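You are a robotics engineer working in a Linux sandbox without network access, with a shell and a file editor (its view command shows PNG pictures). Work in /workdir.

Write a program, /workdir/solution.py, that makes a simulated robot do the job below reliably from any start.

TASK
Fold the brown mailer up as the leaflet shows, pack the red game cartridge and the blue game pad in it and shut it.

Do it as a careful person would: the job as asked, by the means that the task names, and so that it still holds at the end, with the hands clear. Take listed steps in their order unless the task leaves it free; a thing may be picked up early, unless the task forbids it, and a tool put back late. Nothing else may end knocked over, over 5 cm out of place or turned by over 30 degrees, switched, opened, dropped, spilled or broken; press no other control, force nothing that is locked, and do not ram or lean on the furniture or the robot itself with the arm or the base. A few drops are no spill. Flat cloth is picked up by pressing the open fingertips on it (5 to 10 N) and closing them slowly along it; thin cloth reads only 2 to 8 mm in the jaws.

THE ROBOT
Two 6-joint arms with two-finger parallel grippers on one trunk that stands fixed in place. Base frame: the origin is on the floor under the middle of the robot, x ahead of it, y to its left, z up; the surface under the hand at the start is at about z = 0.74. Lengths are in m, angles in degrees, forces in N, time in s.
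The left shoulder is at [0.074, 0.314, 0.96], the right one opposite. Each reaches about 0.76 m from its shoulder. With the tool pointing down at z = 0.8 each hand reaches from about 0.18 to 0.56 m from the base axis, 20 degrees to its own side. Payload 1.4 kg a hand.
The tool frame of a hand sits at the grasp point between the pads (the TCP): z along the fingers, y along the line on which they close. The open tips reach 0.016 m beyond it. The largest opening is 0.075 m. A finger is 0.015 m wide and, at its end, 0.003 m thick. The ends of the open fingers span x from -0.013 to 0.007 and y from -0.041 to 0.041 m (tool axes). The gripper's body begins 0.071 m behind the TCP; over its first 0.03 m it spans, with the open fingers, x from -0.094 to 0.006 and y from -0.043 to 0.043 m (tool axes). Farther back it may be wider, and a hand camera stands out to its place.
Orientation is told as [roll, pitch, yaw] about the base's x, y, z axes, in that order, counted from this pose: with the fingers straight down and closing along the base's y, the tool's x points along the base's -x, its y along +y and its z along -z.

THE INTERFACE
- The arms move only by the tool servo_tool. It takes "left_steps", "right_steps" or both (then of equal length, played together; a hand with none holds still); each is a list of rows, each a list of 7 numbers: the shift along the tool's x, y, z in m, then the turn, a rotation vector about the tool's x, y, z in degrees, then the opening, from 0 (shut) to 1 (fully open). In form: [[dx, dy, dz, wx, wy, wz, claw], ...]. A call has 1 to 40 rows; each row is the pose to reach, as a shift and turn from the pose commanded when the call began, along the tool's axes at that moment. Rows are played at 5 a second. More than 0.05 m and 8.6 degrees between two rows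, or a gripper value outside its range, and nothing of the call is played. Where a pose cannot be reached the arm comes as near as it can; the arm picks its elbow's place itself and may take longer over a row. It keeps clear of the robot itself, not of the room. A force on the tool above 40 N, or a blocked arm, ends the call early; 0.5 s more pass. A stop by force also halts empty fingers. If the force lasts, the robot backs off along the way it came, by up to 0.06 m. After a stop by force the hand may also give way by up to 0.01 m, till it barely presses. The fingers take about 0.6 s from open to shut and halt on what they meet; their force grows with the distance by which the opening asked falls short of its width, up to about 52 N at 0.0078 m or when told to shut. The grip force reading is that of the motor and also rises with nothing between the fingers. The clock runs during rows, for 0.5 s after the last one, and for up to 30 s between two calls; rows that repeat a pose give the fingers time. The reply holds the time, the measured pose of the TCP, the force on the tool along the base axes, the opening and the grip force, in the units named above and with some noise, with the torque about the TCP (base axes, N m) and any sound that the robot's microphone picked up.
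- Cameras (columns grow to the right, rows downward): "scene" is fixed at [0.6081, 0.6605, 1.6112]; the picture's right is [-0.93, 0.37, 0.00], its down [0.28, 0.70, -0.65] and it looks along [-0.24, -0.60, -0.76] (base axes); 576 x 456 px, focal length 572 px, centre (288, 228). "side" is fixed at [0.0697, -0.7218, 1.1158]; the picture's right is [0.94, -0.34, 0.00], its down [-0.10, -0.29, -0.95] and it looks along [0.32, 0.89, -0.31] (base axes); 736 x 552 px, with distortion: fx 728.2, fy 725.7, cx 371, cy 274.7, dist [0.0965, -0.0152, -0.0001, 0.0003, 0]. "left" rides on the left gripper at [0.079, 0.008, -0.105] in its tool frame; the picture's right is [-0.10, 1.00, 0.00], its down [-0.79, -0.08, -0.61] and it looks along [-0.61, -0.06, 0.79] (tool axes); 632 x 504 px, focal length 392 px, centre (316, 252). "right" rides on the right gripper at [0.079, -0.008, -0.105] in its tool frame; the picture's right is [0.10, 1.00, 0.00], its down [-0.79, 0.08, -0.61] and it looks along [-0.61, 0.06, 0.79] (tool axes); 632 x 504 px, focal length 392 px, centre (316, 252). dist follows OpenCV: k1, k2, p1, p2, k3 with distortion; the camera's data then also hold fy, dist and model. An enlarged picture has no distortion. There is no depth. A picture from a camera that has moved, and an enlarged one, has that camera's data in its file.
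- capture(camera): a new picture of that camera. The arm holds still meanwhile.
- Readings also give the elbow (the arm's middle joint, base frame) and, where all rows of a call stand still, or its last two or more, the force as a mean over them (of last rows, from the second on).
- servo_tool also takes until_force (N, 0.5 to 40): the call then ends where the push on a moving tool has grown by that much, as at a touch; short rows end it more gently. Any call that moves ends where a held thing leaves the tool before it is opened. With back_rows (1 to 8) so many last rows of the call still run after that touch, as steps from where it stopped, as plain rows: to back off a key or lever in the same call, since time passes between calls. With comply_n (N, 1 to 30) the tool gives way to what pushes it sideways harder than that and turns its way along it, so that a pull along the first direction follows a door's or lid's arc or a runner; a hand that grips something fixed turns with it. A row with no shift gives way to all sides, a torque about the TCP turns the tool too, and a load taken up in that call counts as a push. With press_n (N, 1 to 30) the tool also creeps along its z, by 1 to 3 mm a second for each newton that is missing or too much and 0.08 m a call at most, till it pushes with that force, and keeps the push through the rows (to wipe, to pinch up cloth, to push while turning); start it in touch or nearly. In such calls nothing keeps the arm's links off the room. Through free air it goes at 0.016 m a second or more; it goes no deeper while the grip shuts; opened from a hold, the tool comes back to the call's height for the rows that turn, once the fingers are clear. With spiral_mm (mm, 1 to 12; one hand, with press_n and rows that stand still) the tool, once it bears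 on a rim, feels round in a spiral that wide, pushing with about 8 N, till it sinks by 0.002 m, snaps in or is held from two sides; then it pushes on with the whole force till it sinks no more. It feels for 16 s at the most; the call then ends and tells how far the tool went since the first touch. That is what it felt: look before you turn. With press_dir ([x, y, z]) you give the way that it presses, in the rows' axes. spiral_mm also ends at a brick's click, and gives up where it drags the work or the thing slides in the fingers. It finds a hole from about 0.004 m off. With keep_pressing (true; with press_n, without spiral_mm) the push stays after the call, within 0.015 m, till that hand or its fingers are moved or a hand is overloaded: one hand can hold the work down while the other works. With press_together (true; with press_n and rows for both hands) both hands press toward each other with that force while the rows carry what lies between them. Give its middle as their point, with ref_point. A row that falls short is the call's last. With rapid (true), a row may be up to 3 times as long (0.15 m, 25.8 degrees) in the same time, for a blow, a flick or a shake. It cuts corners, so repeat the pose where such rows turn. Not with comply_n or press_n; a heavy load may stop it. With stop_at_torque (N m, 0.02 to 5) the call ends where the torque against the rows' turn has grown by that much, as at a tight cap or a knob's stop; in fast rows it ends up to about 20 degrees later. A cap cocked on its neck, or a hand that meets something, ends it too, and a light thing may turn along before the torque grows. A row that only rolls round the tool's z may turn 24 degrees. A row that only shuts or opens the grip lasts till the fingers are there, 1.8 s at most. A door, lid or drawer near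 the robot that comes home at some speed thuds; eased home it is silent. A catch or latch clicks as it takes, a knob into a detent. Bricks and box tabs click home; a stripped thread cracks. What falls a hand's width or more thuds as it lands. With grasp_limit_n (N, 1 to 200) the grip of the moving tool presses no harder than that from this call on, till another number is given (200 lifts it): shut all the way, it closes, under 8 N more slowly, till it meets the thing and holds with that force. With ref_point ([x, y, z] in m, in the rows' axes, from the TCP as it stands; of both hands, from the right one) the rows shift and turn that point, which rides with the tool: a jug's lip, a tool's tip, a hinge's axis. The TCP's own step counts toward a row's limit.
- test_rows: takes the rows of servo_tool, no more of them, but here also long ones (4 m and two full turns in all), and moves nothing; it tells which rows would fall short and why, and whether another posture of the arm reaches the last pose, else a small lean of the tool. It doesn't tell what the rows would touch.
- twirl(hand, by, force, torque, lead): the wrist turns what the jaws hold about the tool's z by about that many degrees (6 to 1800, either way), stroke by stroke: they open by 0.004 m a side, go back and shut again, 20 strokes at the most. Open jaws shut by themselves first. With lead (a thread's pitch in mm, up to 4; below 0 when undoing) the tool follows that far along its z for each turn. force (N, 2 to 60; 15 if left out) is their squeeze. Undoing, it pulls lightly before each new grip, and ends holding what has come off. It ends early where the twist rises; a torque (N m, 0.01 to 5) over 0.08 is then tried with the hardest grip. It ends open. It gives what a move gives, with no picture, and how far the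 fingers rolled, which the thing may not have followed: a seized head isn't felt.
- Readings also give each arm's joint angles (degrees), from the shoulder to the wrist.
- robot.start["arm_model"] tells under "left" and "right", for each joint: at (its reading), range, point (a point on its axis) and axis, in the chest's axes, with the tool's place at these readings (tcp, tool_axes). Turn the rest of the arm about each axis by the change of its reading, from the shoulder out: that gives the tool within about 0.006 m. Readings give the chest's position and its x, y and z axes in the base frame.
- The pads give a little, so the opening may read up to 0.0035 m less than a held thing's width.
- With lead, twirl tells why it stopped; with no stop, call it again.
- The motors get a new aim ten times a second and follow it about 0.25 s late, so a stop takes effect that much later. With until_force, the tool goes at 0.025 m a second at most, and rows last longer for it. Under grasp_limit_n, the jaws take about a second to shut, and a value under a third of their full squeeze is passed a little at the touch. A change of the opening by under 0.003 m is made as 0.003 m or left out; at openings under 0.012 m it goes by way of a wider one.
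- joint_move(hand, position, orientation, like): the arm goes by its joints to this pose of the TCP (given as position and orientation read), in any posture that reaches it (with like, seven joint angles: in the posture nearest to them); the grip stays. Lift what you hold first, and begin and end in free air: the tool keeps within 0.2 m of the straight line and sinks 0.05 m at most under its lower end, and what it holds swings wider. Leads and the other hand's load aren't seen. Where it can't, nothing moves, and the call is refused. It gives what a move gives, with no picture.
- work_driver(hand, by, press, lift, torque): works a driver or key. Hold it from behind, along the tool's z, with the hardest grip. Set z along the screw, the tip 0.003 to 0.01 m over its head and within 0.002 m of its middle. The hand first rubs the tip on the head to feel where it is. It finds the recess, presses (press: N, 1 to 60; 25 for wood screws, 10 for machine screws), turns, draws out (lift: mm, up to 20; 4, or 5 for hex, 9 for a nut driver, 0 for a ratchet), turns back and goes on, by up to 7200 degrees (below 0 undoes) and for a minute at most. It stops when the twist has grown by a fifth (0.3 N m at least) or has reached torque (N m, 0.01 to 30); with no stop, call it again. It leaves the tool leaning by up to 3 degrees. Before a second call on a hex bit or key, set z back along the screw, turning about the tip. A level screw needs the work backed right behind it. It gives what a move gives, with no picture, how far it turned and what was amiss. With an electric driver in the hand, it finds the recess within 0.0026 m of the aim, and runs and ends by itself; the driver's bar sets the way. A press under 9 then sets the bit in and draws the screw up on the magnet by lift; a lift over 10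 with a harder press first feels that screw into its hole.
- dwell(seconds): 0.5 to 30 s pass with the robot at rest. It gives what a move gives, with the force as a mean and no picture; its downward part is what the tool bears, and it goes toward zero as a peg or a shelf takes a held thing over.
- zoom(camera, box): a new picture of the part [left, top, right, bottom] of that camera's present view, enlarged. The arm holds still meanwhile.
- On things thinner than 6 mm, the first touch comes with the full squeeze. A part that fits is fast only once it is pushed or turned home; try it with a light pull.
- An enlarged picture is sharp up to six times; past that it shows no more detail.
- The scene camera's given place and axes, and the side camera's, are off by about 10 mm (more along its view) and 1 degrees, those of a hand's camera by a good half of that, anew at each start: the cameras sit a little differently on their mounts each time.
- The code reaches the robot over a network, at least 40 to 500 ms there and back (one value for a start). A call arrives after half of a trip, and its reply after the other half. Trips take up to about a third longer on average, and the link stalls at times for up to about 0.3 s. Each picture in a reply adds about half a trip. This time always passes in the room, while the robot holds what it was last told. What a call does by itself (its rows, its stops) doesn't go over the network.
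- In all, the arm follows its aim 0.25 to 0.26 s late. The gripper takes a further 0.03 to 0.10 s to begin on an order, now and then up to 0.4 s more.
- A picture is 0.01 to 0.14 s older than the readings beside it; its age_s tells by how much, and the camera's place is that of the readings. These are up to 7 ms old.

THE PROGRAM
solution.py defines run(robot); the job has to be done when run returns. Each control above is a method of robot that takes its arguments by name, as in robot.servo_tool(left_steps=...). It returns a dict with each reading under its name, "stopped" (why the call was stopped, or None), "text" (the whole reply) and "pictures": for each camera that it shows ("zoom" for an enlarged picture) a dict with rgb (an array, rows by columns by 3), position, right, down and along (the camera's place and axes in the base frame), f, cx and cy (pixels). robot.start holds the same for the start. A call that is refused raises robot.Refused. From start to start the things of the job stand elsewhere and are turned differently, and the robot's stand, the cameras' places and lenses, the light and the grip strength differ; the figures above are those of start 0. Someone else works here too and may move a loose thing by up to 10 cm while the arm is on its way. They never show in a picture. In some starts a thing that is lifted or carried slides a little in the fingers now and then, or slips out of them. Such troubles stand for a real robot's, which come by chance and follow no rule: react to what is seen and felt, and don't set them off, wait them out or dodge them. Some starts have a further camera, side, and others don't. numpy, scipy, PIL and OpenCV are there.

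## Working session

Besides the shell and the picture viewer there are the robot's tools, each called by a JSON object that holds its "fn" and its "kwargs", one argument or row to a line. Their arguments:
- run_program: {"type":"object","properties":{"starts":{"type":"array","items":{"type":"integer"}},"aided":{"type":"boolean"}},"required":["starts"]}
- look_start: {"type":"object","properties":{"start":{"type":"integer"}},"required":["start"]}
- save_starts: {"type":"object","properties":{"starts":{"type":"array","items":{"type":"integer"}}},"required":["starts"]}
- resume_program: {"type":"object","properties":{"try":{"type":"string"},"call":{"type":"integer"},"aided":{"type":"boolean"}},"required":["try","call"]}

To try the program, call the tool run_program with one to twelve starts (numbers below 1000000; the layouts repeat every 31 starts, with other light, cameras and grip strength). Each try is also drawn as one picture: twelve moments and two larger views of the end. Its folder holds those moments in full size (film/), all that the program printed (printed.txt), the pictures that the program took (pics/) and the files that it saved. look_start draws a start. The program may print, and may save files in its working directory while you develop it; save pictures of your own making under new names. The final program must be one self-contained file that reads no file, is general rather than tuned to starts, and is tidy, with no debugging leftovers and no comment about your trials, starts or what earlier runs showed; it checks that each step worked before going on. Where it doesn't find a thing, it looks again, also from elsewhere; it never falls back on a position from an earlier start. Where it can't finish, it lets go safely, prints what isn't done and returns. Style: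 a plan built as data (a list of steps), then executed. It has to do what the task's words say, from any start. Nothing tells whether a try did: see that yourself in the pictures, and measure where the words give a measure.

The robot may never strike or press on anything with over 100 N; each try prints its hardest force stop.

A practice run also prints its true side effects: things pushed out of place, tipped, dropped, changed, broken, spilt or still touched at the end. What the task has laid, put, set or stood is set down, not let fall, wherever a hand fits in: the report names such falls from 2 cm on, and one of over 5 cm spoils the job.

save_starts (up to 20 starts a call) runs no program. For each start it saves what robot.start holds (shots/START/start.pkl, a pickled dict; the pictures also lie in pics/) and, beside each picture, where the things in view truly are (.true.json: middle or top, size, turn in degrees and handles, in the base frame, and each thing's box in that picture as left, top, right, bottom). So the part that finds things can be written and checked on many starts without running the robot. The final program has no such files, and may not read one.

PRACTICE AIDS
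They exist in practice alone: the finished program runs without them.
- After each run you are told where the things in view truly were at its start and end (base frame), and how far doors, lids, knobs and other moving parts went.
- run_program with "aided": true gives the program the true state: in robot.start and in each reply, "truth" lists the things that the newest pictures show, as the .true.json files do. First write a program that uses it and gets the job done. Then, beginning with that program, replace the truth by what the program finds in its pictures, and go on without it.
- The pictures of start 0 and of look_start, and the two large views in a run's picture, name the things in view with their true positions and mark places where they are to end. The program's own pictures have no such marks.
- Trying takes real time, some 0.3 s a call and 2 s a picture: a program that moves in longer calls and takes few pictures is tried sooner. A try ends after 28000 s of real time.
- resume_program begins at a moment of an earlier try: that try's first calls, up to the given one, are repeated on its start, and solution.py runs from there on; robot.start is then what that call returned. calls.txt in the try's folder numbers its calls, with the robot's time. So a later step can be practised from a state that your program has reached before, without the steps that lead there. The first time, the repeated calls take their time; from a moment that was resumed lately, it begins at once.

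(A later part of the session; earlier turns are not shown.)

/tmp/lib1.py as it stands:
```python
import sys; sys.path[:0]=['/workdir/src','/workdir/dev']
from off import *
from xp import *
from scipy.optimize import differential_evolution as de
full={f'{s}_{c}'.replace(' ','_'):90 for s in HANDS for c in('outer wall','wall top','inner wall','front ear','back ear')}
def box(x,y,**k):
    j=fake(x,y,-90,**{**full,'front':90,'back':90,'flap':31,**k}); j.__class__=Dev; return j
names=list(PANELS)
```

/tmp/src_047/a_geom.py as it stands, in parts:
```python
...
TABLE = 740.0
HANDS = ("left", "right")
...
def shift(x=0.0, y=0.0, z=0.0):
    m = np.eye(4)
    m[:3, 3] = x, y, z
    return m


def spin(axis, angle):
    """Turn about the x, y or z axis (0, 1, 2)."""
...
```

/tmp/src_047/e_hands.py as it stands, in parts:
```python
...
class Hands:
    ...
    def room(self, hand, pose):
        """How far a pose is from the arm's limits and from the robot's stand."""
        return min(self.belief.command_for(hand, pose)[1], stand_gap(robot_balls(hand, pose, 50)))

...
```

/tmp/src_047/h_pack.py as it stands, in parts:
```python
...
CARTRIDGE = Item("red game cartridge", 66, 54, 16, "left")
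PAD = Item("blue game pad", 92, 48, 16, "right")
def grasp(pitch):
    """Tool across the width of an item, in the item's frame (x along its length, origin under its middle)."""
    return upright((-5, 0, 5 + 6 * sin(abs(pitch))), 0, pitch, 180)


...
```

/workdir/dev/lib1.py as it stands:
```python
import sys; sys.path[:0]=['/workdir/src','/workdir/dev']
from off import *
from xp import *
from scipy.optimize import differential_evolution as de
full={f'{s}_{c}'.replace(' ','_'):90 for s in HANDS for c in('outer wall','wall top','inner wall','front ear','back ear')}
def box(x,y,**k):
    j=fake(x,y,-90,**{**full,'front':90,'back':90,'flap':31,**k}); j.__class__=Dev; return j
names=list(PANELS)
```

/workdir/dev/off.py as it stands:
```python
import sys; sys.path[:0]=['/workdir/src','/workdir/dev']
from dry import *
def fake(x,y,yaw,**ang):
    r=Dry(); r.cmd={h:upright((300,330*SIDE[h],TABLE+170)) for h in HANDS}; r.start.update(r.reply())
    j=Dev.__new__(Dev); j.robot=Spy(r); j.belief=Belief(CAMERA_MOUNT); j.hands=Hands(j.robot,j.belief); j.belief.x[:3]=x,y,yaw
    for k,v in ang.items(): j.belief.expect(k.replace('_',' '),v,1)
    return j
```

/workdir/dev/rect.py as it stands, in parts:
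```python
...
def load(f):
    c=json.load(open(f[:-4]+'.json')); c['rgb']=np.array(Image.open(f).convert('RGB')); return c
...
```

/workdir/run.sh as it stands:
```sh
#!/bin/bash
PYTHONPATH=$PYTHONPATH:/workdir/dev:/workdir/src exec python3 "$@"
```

View /workdir/pics/m.png

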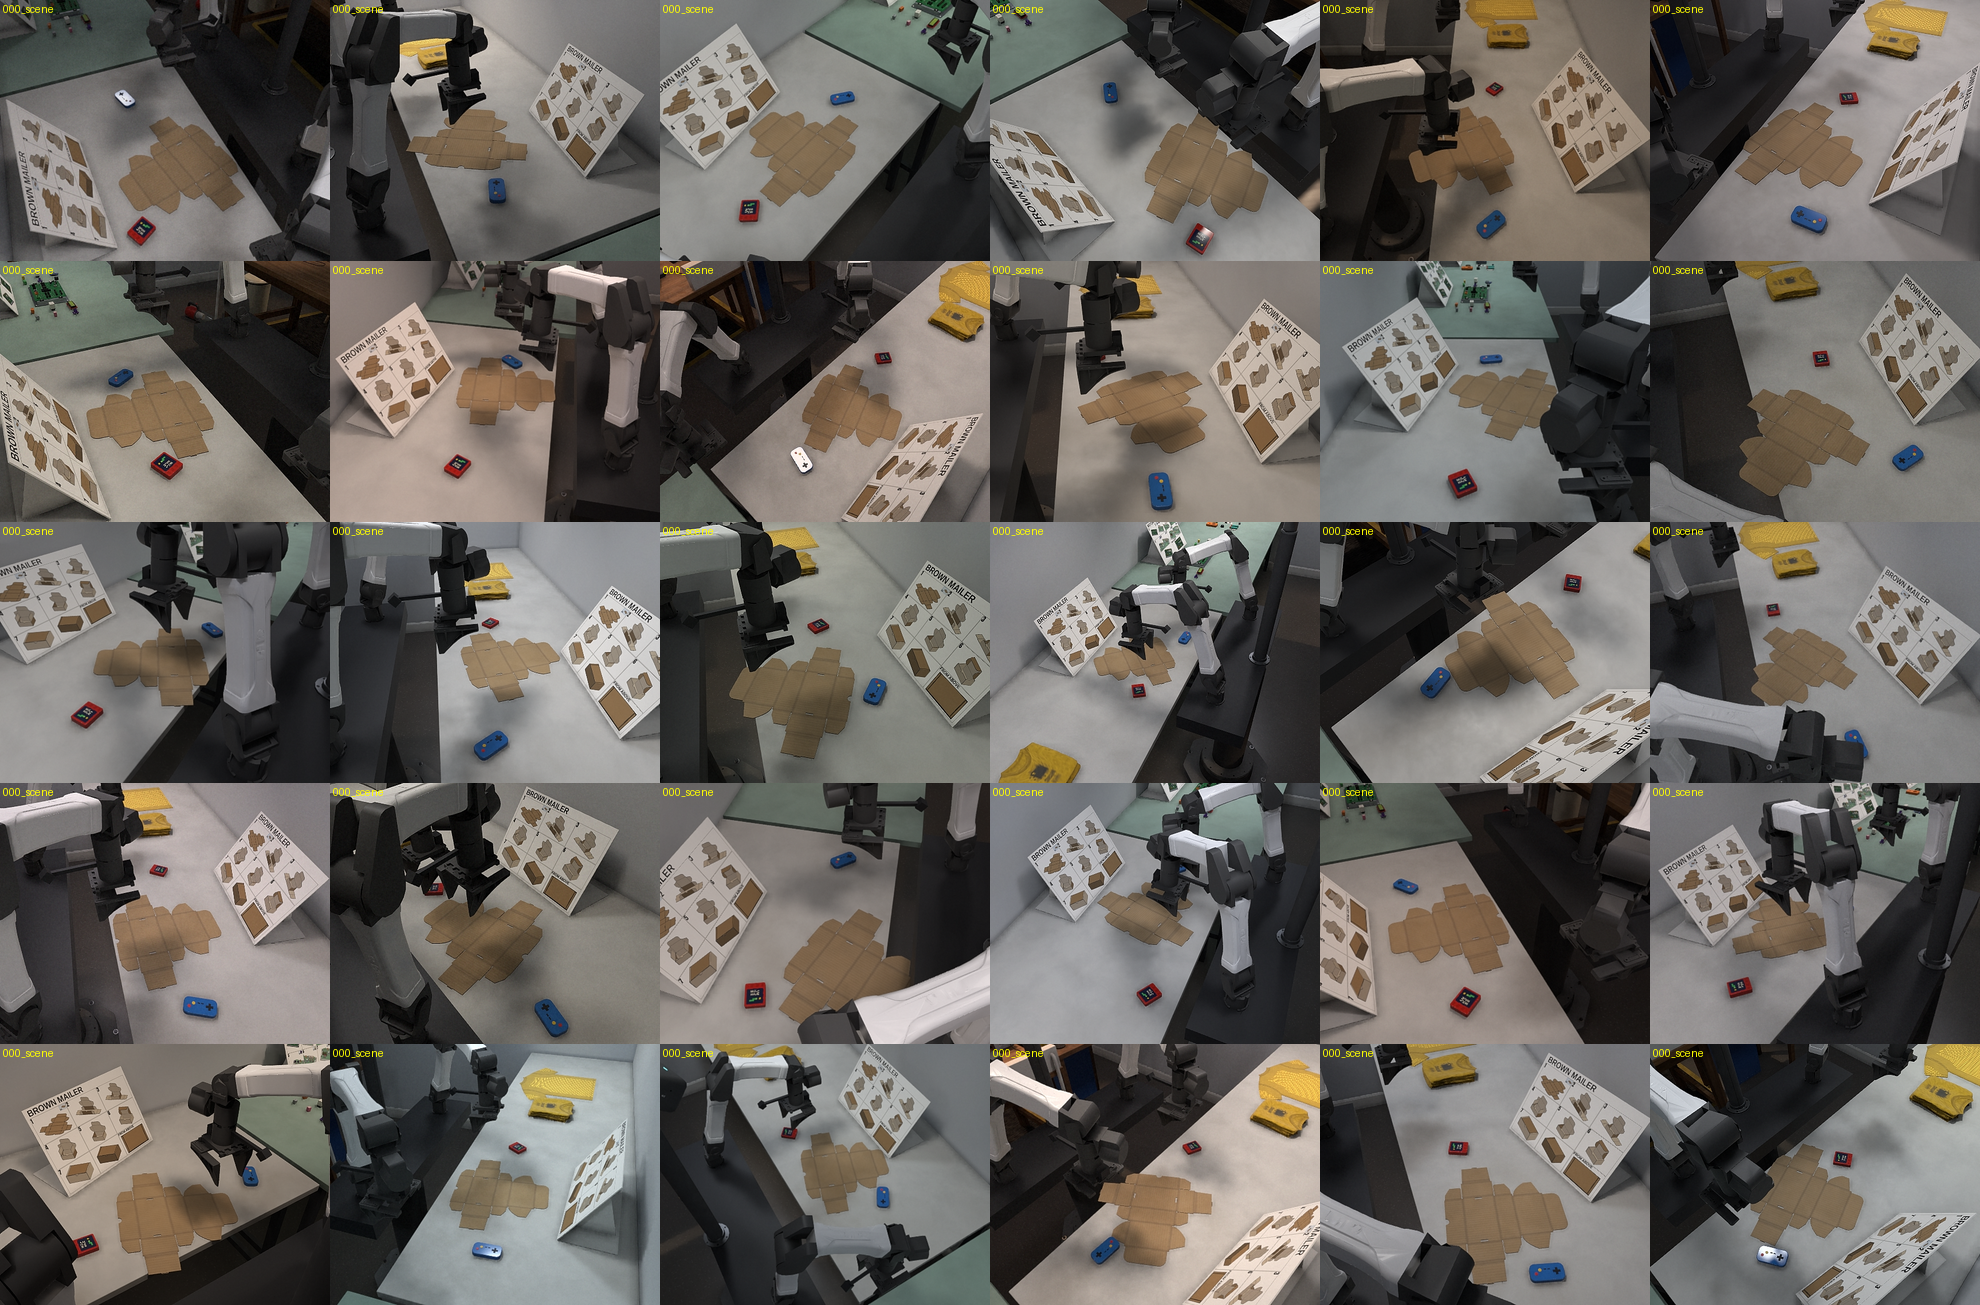

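```bash
cd /workdir; cat > /tmp/t1.py <<'E'
from lib1 import *
j=box(400,0)
for n in range(31):
    T={}
    for f in sorted(__import__('glob').glob(f'/workdir/shots/{n}/pics/*.true.json')):
        d=json.load(open(f)); d=d if isinstance(d,list) else d.get('things',d)
        for t in d: T[t['name']]=t
    st=pickle.load(open(f'/workdir/shots/{n}/start.pkl','rb'))
    m=T['brown mailer']; s=f"{n:2d} box {m['centre'][0]*1000:.0f},{m['centre'][1]*1000:.0f} {m['yaw']:.0f}"
    for it in(CARTRIDGE,PAD):
        t=T.get(it.name)
        if not t: s+=' | -'; continue
        W=shift(t['centre'][0]*1000,t['centre'][1]*1000,TABLE)@spin(2,t['yaw']+90); best={}
        for p in(10,0,-15,20,30,40):
            for mis in(0,15,-15):
                for k in(0,180)+((90,270) if it is CARTRIDGE else ()):
                    pose=W@spin(2,k+mis)@grasp(p); r=min(j.hands.room(it.hand,pose),j.hands.room(it.hand,shift(z=40)@pose))
                    if r>5: best.setdefault('ok',(p,mis,k))
        s+=f" | {W[0,3]:.0f},{W[1,3]:.0f} {t['yaw']+90:.0f} {best.get('ok')}"
    print(s,'| hands',*[np.round(np.array(st[h+'_position'])*1000).astype(int) for h in HANDS], 'side' in st['pictures'])
E
./run.sh /tmp/t1.py
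```

```text
 0 box 307,98 -77 | 547,276 29 (10, 0, 0) | 434,-257 106 (10, 0, 0) | hands [289 568 954] [ 260  -81 1000] True
 1 box 400,13 -31 | 450,408 -23 (10, 0, 0) | 408,-226 250 (10, 0, 180) | hands [245 488 989] [ 312 -116  979] True
 2 box 486,-116 -89 | 497,155 131 (10, 0, 180) | 574,-389 55 (10, 0, 0) | hands [294 415 951] [ 222 -510 1025] True
 3 box 354,161 25 | 491,365 198 (10, 0, 180) | 388,-234 62 (10, 0, 0) | hands [ 302  256 1016] [269 -48 952] True
 4 box 467,50 113 | 541,358 226 (10, 0, 180) | 509,-253 219 (10, 0, 180) | hands [303 554 953] [324 -80 952] True
 5 box 294,-28 -103 | 410,248 29 (10, 0, 0) | 480,-279 -1 (10, 0, 0) | hands [273 451 952] [ 250 -475  979] True
 6 box 382,-158 -97 | 489,54 115 (10, 0, 180) | 473,-368 30 (10, 0, 0) | hands [307 384 950] [ 343 -327  972] True
 7 box 480,-96 96 | 491,301 67 (10, 0, 0) | 412,-279 -38 (10, 0, 0) | hands [ 260   82 1009] [ 380 -234  952] True
 8 box 386,-126 -73 | 391,191 229 (10, 0, 0) | 445,-384 164 (10, 0, 180) | hands [273  18 953] [ 255 -590  954] True
 9 box 484,60 -160 | 340,315 124 (10, 0, 180) | 467,-308 86 (10, 0, 0) | hands [358 163 952] [ 313 -117  953] True
10 box 366,61 -113 | 536,424 -62 (10, 0, 0) | 470,-206 10 (10, 0, 0) | hands [281 572 953] [ 289 -423  987] True
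11 box 517,-23 129 | 653,237 81 (30, 0, 270) | 764,-232 17 None | hands [332 519 951] [ 321 -530  952] True
12 box 408,-32 -56 | 471,296 -90 (10, 0, 0) | 378,-270 151 (10, 0, 180) | hands [315 111 988] [ 256  -96 1011] True
13 box 485,96 -84 | 525,375 41 (10, 0, 0) | 413,-267 208 (10, 0, 180) | hands [288 568 953] [ 314 -110  989] True
14 box 462,-84 61 | 561,222 198 (10, 0, 180) | 631,-135 47 (30, 0, 0) | hands [341 508 952] [ 305 -135  990] True
15 box 458,41 -47 | 392,278 -57 (10, 0, 0) | 337,-155 266 (10, 0, 180) | hands [360 242 952] [ 318 -101  952] True
16 box 404,109 165 | 362,393 122 (10, 0, 0) | 325,-186 102 (10, 0, 0) | hands [ 310  242 1016] [272 -30 952] True
17 box 480,122 126 | 401,415 266 (10, 0, 0) | 527,-273 93 (10, 0, 0) | hands [224 503 984] [ 290 -417  988] True
18 box 394,1 -91 | 526,338 143 (10, 0, 180) | 473,-292 155 (10, 0, 180) | hands [324 532 952] [258 -87 994] True
19 box 414,-121 15 | 396,212 -37 (10, 0, 0) | 356,-405 258 (10, 0, 0) | hands [270  31 952] [ 274 -189 1012] True
20 box 368,44 68 | 555,196 -73 (10, 0, 0) | 420,-369 41 (10, 0, 0) | hands [ 263  457 1017] [ 293 -162 1007] True
21 box 489,-10 168 | 323,312 239 (10, 0, 180) | 477,-340 49 (10, 0, 0) | hands [317  95 952] [ 310 -125  953] True
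22 box 398,50 -93 | 503,331 37 (10, 0, 0) | 554,-202 129 (10, 0, 180) | hands [241 486 977] [ 280 -437 1002] True
23 box 445,-7 -127 | 418,291 234 (10, 0, 180) | 370,-237 6 (10, 0, 0) | hands [304 139 997] [ 264 -461  977] True
24 box 494,-56 158 | 493,166 85 (10, 0, 0) | 480,-432 -32 (10, 0, 0) | hands [288 426 992] [ 343 -195  952] True
25 box 378,-53 -82 | 439,270 147 (10, 0, 180) | 488,-339 183 (10, 0, 180) | hands [322  86 952] [ 242 -484  989] True
26 box 461,108 -109 | 409,370 -41 (10, 0, 0) | 581,-120 56 (20, 0, 0) | hands [371 263 951] [ 294 -411  949] True
27 box 454,10 -149 | 415,307 244 (10, 0, 180) | 461,-250 85 (10, 0, 0) | hands [368 204 953] [ 354 -174  953] True
28 box 452,-108 -103 | 474,197 -24 (10, 0, 0) | 557,-334 165 (10, 0, 180) | hands [289 424 951] [ 228 -501 1000] True
29 box 303,-84 -71 | 361,136 30 (10, 0, 0) | 432,-290 208 (10, 0, 180) | hands [295 412 950] [ 327 -278 1009] True
30 box 418,-69 102 | 566,174 -72 (10, 0, 0) | 538,-351 107 (10, 0, 0) | hands [287 430 950] [ 234 -498 1017] True
```

```bash
cd /workdir; ls runs/*/see*.pkl | wc -l; ls runs/*/see*.pkl | awk -F/ '{print $2}' | uniq -c | tr '\n' ' '; cat dev/ov.py; cat > /tmp/t2.py <<'E'
from lib1 import *
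import glob
from PIL import Image
fs=[f'/workdir/shots/{n}/pics/000_{c}.png' for n,c in((4,'scene'),(25,'scene'),(7,'right'),(4,'right'))]+sorted(glob.glob('/workdir/runs/04[23]_start3/pics/*_left.png'))[-1:]+sorted(glob.glob('/workdir/runs/03*_start3/pics/*_right.png'))[-1:]
rows=[]
for f in fs:
    rgb=np.array(Image.open(f).convert('RGB')); L=np.log(cv2.GaussianBlur(rgb.astype(np.float32),(0,0),1)+6)
    warm=L[...,0]-L[...,2]; gr=L[...,1]-(L[...,0]+L[...,2])/2; br=L.mean(2)>np.percentile(L.mean(2),60)
    print(f[-28:],np.percentile(warm[br],[10,25,50,75,90]).round(2).tolist(),np.percentile(gr[br],[10,50,90]).round(2).tolist())
    w0=np.percentile(warm[br],25)
    a=cv2.applyColorMap(np.clip((warm-w0)*255,0,255).astype(np.uint8),cv2.COLORMAP_TURBO)[...,::-1]
    rows.append(np.hstack([cv2.resize(rgb,(400,320)),cv2.resize(a,(400,320))]))
Image.fromarray(np.vstack([np.hstack(rows[i:i+2]) for i in(0,2,4)])).save('/workdir/pics/m.png')
E
./run.sh /tmp/t2.py
```

```text
32
      5 013_start3       2 014_start3       1 016_start3       4 019_start3       4 022_start3       2 024_start3       1 025_start3       2 026_start3       4 027_start3       1 029_start3       3 033_start3       1 034_start3       1 039_start3       1 042_start3 """ov.py run [calls]: re-fit logged looks and draw overlays"""
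from dbg import *
import glob
def refit(f):
    d=pickle.load(open(f,'rb')); b=Belief(d['mounts']); b.x,b.cov=d['x'].copy(),d['cov'].copy()
    hid=np.unpackbits(d['hidden']).reshape(504,632)>0
    q=b.see(d['picture'],d['hand'],d['reading'],hid); return d,b,q
if __name__=='__main__':
    fs=sorted(glob.glob(f'/workdir/runs/{sys.argv[1]}*/see*.pkl')); 
    if sys.argv[2:]: fs=[f for f in fs if str(int(f[-7:-4])) in sys.argv[2:]]
    ims=[]
    for f in fs:
        d,b,q=refit(f); im=overlay(d['picture'],b.last) if q else d['picture']['rgb'].copy()
        cv2.putText(im,f[-7:-4],(5,20),0,.7,(255,255,0),2); ims.append(im)
        print(f[-7:-4],q and round(q,2),' '.join(f'{c} {d["x"][6+i]:.0f}>{b.x[6+i]:.1f}({d["ang"].get(c)})' for i,c in enumerate(CREASES) if d['cov'][6+i,6+i]>4))
    grid(ims,min(3,len(ims)),w=632 if len(ims)<5 else 520)
r/shots/4/pics/000_scene.png [0.2, 0.21, 0.23, 0.23, 0.24] [0.0, 0.01, 0.02]
/shots/25/pics/000_scene.png [-0.08, -0.07, -0.06, -0.05, -0.05] [0.02, 0.02, 0.03]
r/shots/7/pics/000_right.png [0.07, 0.07, 0.09, 0.1, 0.49] [0.0, 0.0, 0.04]
r/shots/4/pics/000_right.png [0.08, 0.09, 0.1, 0.49, 0.5] [0.01, 0.02, 0.05]
042_start3/pics/143_left.png [0.02, 0.02, 0.05, 0.43, 0.46] [-0.0, 0.01, 0.04]
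35_start3/pics/218_right.png [0.08, 0.11, 0.12, 0.14, 0.15] [0.01, 0.02, 0.03]
```

View /workdir/pics/m.png

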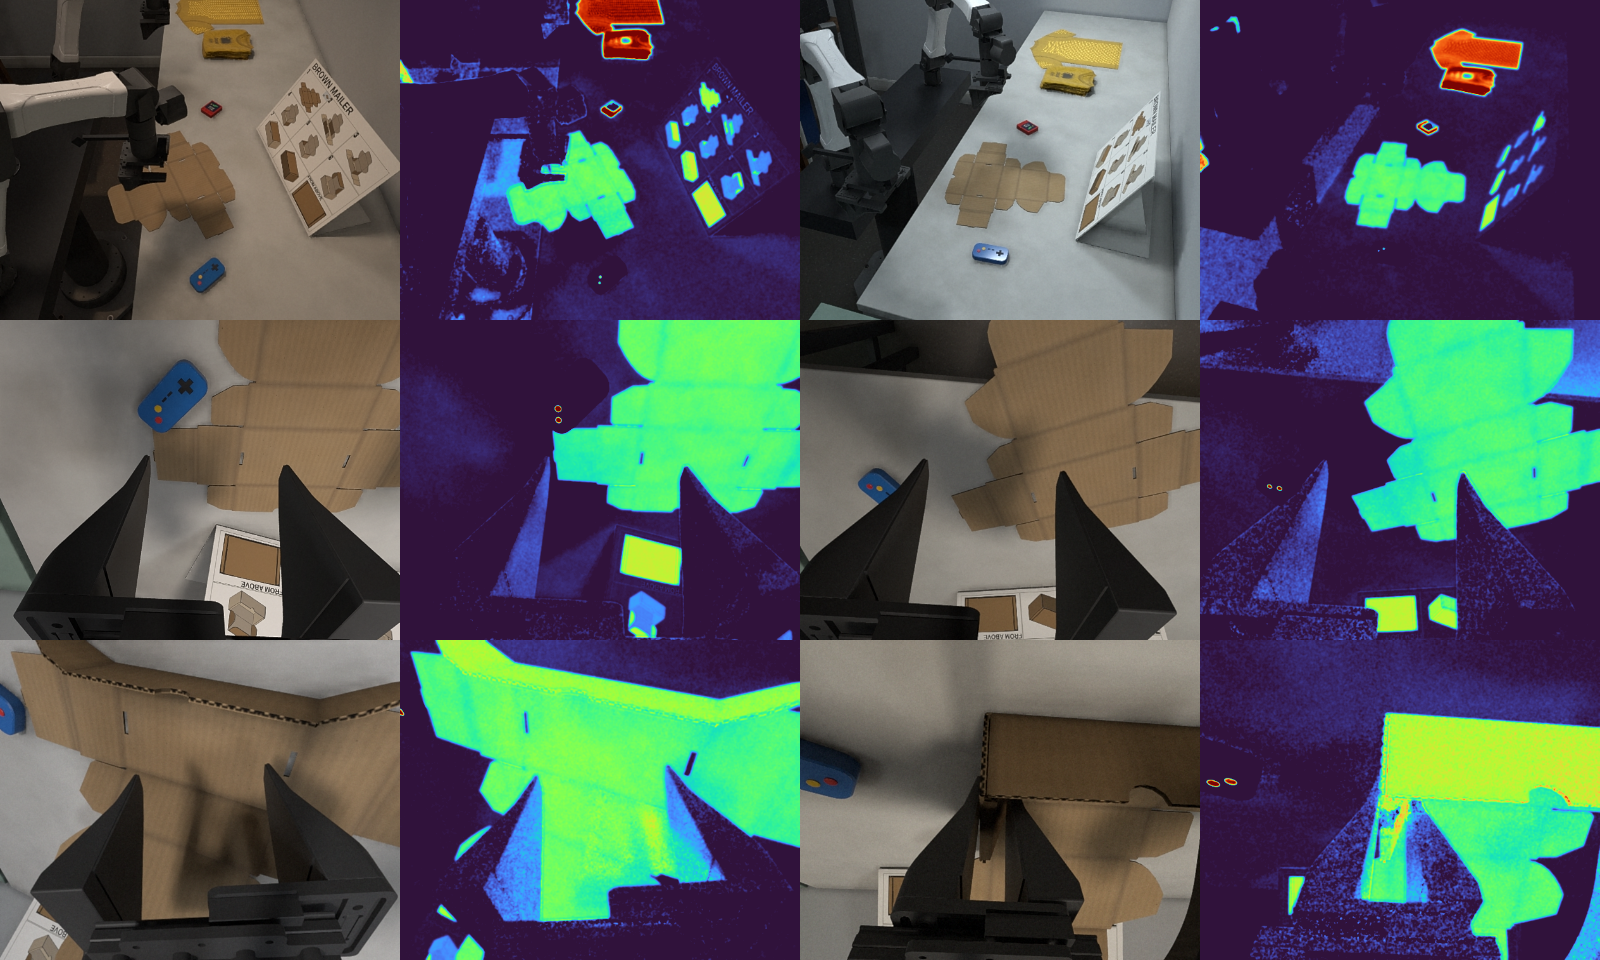

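```bash
cd /workdir && ls src dev && wc src/*.py && cat src/a_geom.py src/b_model.py
```

```text
dev:
build.sh
c1.py
c2.py
c3.py
c4.py
c5.py
c6.py
dbg.py
dry.py
e1.py
e2.py
e3.py
e4.py
e5.py
e6.py
e7.py
e8.py
kin.py
lib0.py
lib1.py
mk.py
model.py
mont.py
off.py
opt.py
ov.py
rect.py
vis.py
x0.py
x1.py
x2.py
x3.py
x4.py
x5.py
x6.py
x7.py
x7lib.py
x8.py
x8lib.py
x9.py
xp.py

src:
a_geom.py
b_model.py
c_see.py
d_belief.py
e_hands.py
f_job.py
g_fold.py
h_pack.py
i_shut.py
  126   520  3589 src/a_geom.py
   89   598  4230 src/b_model.py
   69   508  3795 src/c_see.py
  201  1421 11076 src/d_belief.py
  220  1343 10445 src/e_hands.py
  188  1171  9692 src/f_job.py
  326  2144 18319 src/g_fold.py
   46   292  2266 src/h_pack.py
   92   620  5205 src/i_shut.py
 1357  8617 68617 total
import re
from collections import namedtuple

import cv2
import numpy as np
from scipy.sparse.csgraph import dijkstra
from scipy.spatial.transform import Rotation

# ---------------------------------------------------------------- geometry (mm, degrees)

TABLE = 740.0
HANDS = ("left", "right")
OTHER = {"left": "right", "right": "left"}
SIDE = {"left": 1, "right": -1}


def shift(x=0.0, y=0.0, z=0.0):
    m = np.eye(4)
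    m[:3, 3] = x, y, z
    return m


def spin(axis, angle):
    """Turn about the x, y or z axis (0, 1, 2)."""
    m = np.eye(4)
    i, j = (axis + 1) % 3, (axis + 2) % 3
    m[i, i] = m[j, j] = cos(angle)
    m[j, i] = sin(angle)
    m[i, j] = -m[j, i]
    return m


def sin(angle):
    return np.sin(np.radians(angle))


def cos(angle):
    return np.cos(np.radians(angle))


def atan2(y, x):
    return np.degrees(np.arctan2(y, x))


def wrap(angle):
    return (angle + 180) % 360 - 180


def motion(v):
    """Pose from a shift and a rotation vector."""
    m = shift(*v[:3])
    m[:3, :3] = cv2.Rodrigues(np.radians(np.asarray(v[3:6], float)))[0]
    return m


def twist(m):
    """Shift and rotation vector of a pose."""
    return np.r_[m[:3, 3], Rotation.from_matrix(m[:3, :3]).as_rotvec(degrees=True)]


def inverse(m):
    n = np.eye(4)
    n[:3, :3] = m[:3, :3].T
    n[:3, 3] = -m[:3, 3] @ m[:3, :3]
    return n


def place(m, points):
    return np.asarray(points, float) @ m[:3, :3].T + m[:3, 3]


def between(a, b, part):
    return a @ motion(twist(inverse(a) @ b) * part)


def unit(v):
    return v / (np.linalg.norm(v, axis=-1, keepdims=True) + 1e-12)


def norm(v):
    return np.linalg.norm(v, axis=-1)


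# ---------------------------------------------------------------- the arms

LINKS = [((0, 0, 0), 2), ((20, 0, 0), 1), ((0, 0, 264), 1), ((245, 0, 60), 1), ((74, 0, 0), 2), ((0, 0, 0), 0)]
FLANGE = shift(166.3, 0, -44.1) @ spin(1, 90)
JOINT_LOW = np.array([-148, -88, -88, -88, -88, -118])
JOINT_HIGH = np.array([148, 118, 85, 88, 88, 118])
DOWN = spin(1, 180)


def arm_base(hand):
    return shift(60, 300 * SIDE[hand], 960)


def arm_frames(hand, q):
    """Frames of the six joints and of the tool."""
    frames = [arm_base(hand)]
    for (offset, axis), angle in zip(LINKS, q):
        frames.append(frames[-1] @ shift(*offset) @ spin(axis, angle))
    return frames[1:] + [frames[-1] @ FLANGE]


def joints_for(hand, tool):
    """Joint angles for a tool pose, and the room left to the nearest limit (below 0: out of reach)."""
    wrist = inverse(arm_base(hand)) @ tool @ inverse(FLANGE)
    x, y, z = wrist[:3, 3]
    q1 = atan2(y, x)
    rest = spin(2, -q1) @ wrist
    q5 = atan2(rest[1, 0], np.hypot(rest[0, 0], rest[2, 0]))
    pitch = wrap(atan2(-rest[2, 0], rest[0, 0]) - 90) + 90
    roll = spin(2, -q5) @ spin(1, -pitch) @ rest
    r, h = np.hypot(x, y) - 20 - 74 * cos(pitch), z + 74 * sin(pitch)
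    upper, fore, span = 264.0, np.hypot(245, 60), np.hypot(r, h)
    lift, bend = np.degrees(np.arccos(np.clip([(upper ** 2 + span ** 2 - fore ** 2) / (2 * upper * span),
                                               (span ** 2 - upper ** 2 - fore ** 2) / (2 * upper * fore)], -1, 1)))
    q2, q3 = atan2(r, h) - lift, bend - atan2(245, 60)
    q = np.array([q1, q2, q3, pitch - q2 - q3, q5, atan2(roll[2, 1], roll[1, 1])])
    return q, min((q - JOINT_LOW).min(), (JOINT_HIGH - q).min(), upper + fore - span)


def read_pose(reply, hand):
    m = shift(*np.multiply(reply[hand + "_position"], 1000))
    m[:3, :3] = Rotation.from_euler("xyz", reply[hand + "_orientation"], degrees=True).as_matrix()
    return m @ DOWN
from a_geom import *

# ---------------------------------------------------------------- the mailer
# Mailer frame: origin under the middle of the base, x to the right, y toward the lid, z up.
# A panel is (parent, point on its crease, axis about which it folds in, outline on the flat blank).

CARD = 2.8


def _arc(x, y, radius, start, end):
    return [(x + radius * cos(a), y + radius * sin(a)) for a in np.linspace(start, end, 6)]


def _panels():
    panels = {
        "base": (None, (0, 0), (0, 0), [(-83.3, -49), (83.3, -49), (83.3, 49), (-83.3, 49)]),
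        "front": ("base", (0, -49), (-1, 0),
                  [(80, -49), (-80, -49), (-80, -107), *_arc(0, -107, 11, 180, 0), (80, -107)]),
        "back": ("base", (0, 49), (1, 0), [(-80, 49), (80, 49), (80, 107), (-80, 107)]),
        "lid": ("back", (0, 107), (1, 0), [(-72, 107), (72, 107), (72, 201.4), (-72, 201.4)]),
        "flap": ("lid", (0, 201.4), (1, 0),
                 [(-67.5, 201.4), (67.5, 201.4), *_arc(45.5, 231, 22, 0, 90), *_arc(-45.5, 231, 22, 90, 180)])}
    ear = [(80, 52), (121, 52), (124.5, 56), (124.5, 88.5), (100, 103.5), (80, 105)]
    right_half = {
        "back ear": ("back", 80, ear),
        "front ear": ("front", 80, [(x, -y) for x, y in ear[::-1]]),
        "outer wall": ("base", 83.3, [(83.3, -50), (141.3, -50), (141.3, 50), (83.3, 50)]),
        "wall top": ("outer wall", 141.3, [(141.3, -46), (148, -46), (148, 46), (141.3, 46)]),
        "inner wall": ("wall top", 148, [(148, -46), (202.5, -43), (202.5, -9), (204.6, -9),
                                         (204.6, 9), (202.5, 9), (202.5, 43), (148, 46)]),
        "wing": ("lid", 72, [(72, 109.6), (79.2, 110.4), (90.4, 115.4), (100.5, 123.5), (111.6, 135.6),
                             (120.5, 149.8), (120.5, 177.3), (72, 194.5)])}
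    for sign, side in ((1, "right "), (-1, "left ")):
        for name, (parent, crease, outline) in right_half.items():
            panels[side + name] = (parent if parent in panels else side + parent, (sign * crease, 0), (0, -sign),
                                   [(sign * x, y) for x, y in outline[::sign]])
    return panels


PANELS = _panels()
PANEL = {name: i for i, name in enumerate(PANELS)}
CREASES = list(PANELS)[1:]
SLOTS = [[(s * 74.5, -10.5), (s * 74.5, 10.5), (s * 79, 10.5), (s * 79, -10.5)][::s] for s in (1, -1)]


def panel_frames(angles):
    """For each panel, the pose that takes its place on the flat blank (mid-plane) into the mailer frame."""
    frames = [shift(z=CARD / 2)]
    for (parent, (x, y), axis, _), angle in zip(list(PANELS.values())[1:], angles):
        fold = spin(abs(axis[1]), angle * sum(axis))
        fold[:3, 3] = (x, y, 0) - fold[:3, :3] @ (x, y, 0)
        frames.append(frames[PANEL[parent]] @ fold)
    return np.array(frames)


def _panel_map():
    image = np.full((800, 880), -1, np.int8)
    for name, (*_, outline) in PANELS.items():
        cv2.fillPoly(image, [np.round((np.array(outline) + (220, 120)) * 32).astype(np.int32)], PANEL[name], shift=4)
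    return image


PANEL_MAP = _panel_map()


def panel_at(points):
    """Number of the panel at points of the flat blank, or -1."""
    u = np.clip((points[..., 0] + 220.25) * 2, 0, 879).astype(int)
    v = np.clip((points[..., 1] + 120.25) * 2, 0, 799).astype(int)
    return PANEL_MAP[v, u]


def _rims(spacing=4.0):
    """Points along the panels' edges on both faces: panel, point, outward direction and neighbouring panel."""
    rows = []
    for panel, outline in [(PANEL[name], p[3]) for name, p in PANELS.items()] + [(0, slot) for slot in SLOTS]:
        corners = np.array(outline, float)
        for a, b in zip(corners, np.roll(corners, -1, 0)):
            count = int(round(norm(b - a) / spacing))
            out = unit(b - a)[::-1] * (1, -1)
            for part in (np.arange(count) + 0.5) / max(count, 1):
                point = a + (b - a) * part
                beyond = -1 if outline in SLOTS else panel_at(point + 0.9 * out)
                rows += [(panel, *point, face * CARD / 2, *out, 0, beyond) for face in (1, -1)]
    rows = np.array(rows)
    return rows[:, 0].astype(int), rows[:, 1:4], rows[:, 4:7], rows[:, 7].astype(int)


RIM_PANEL, RIM_POINT, RIM_OUT, RIM_BEYOND = _rims()
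```

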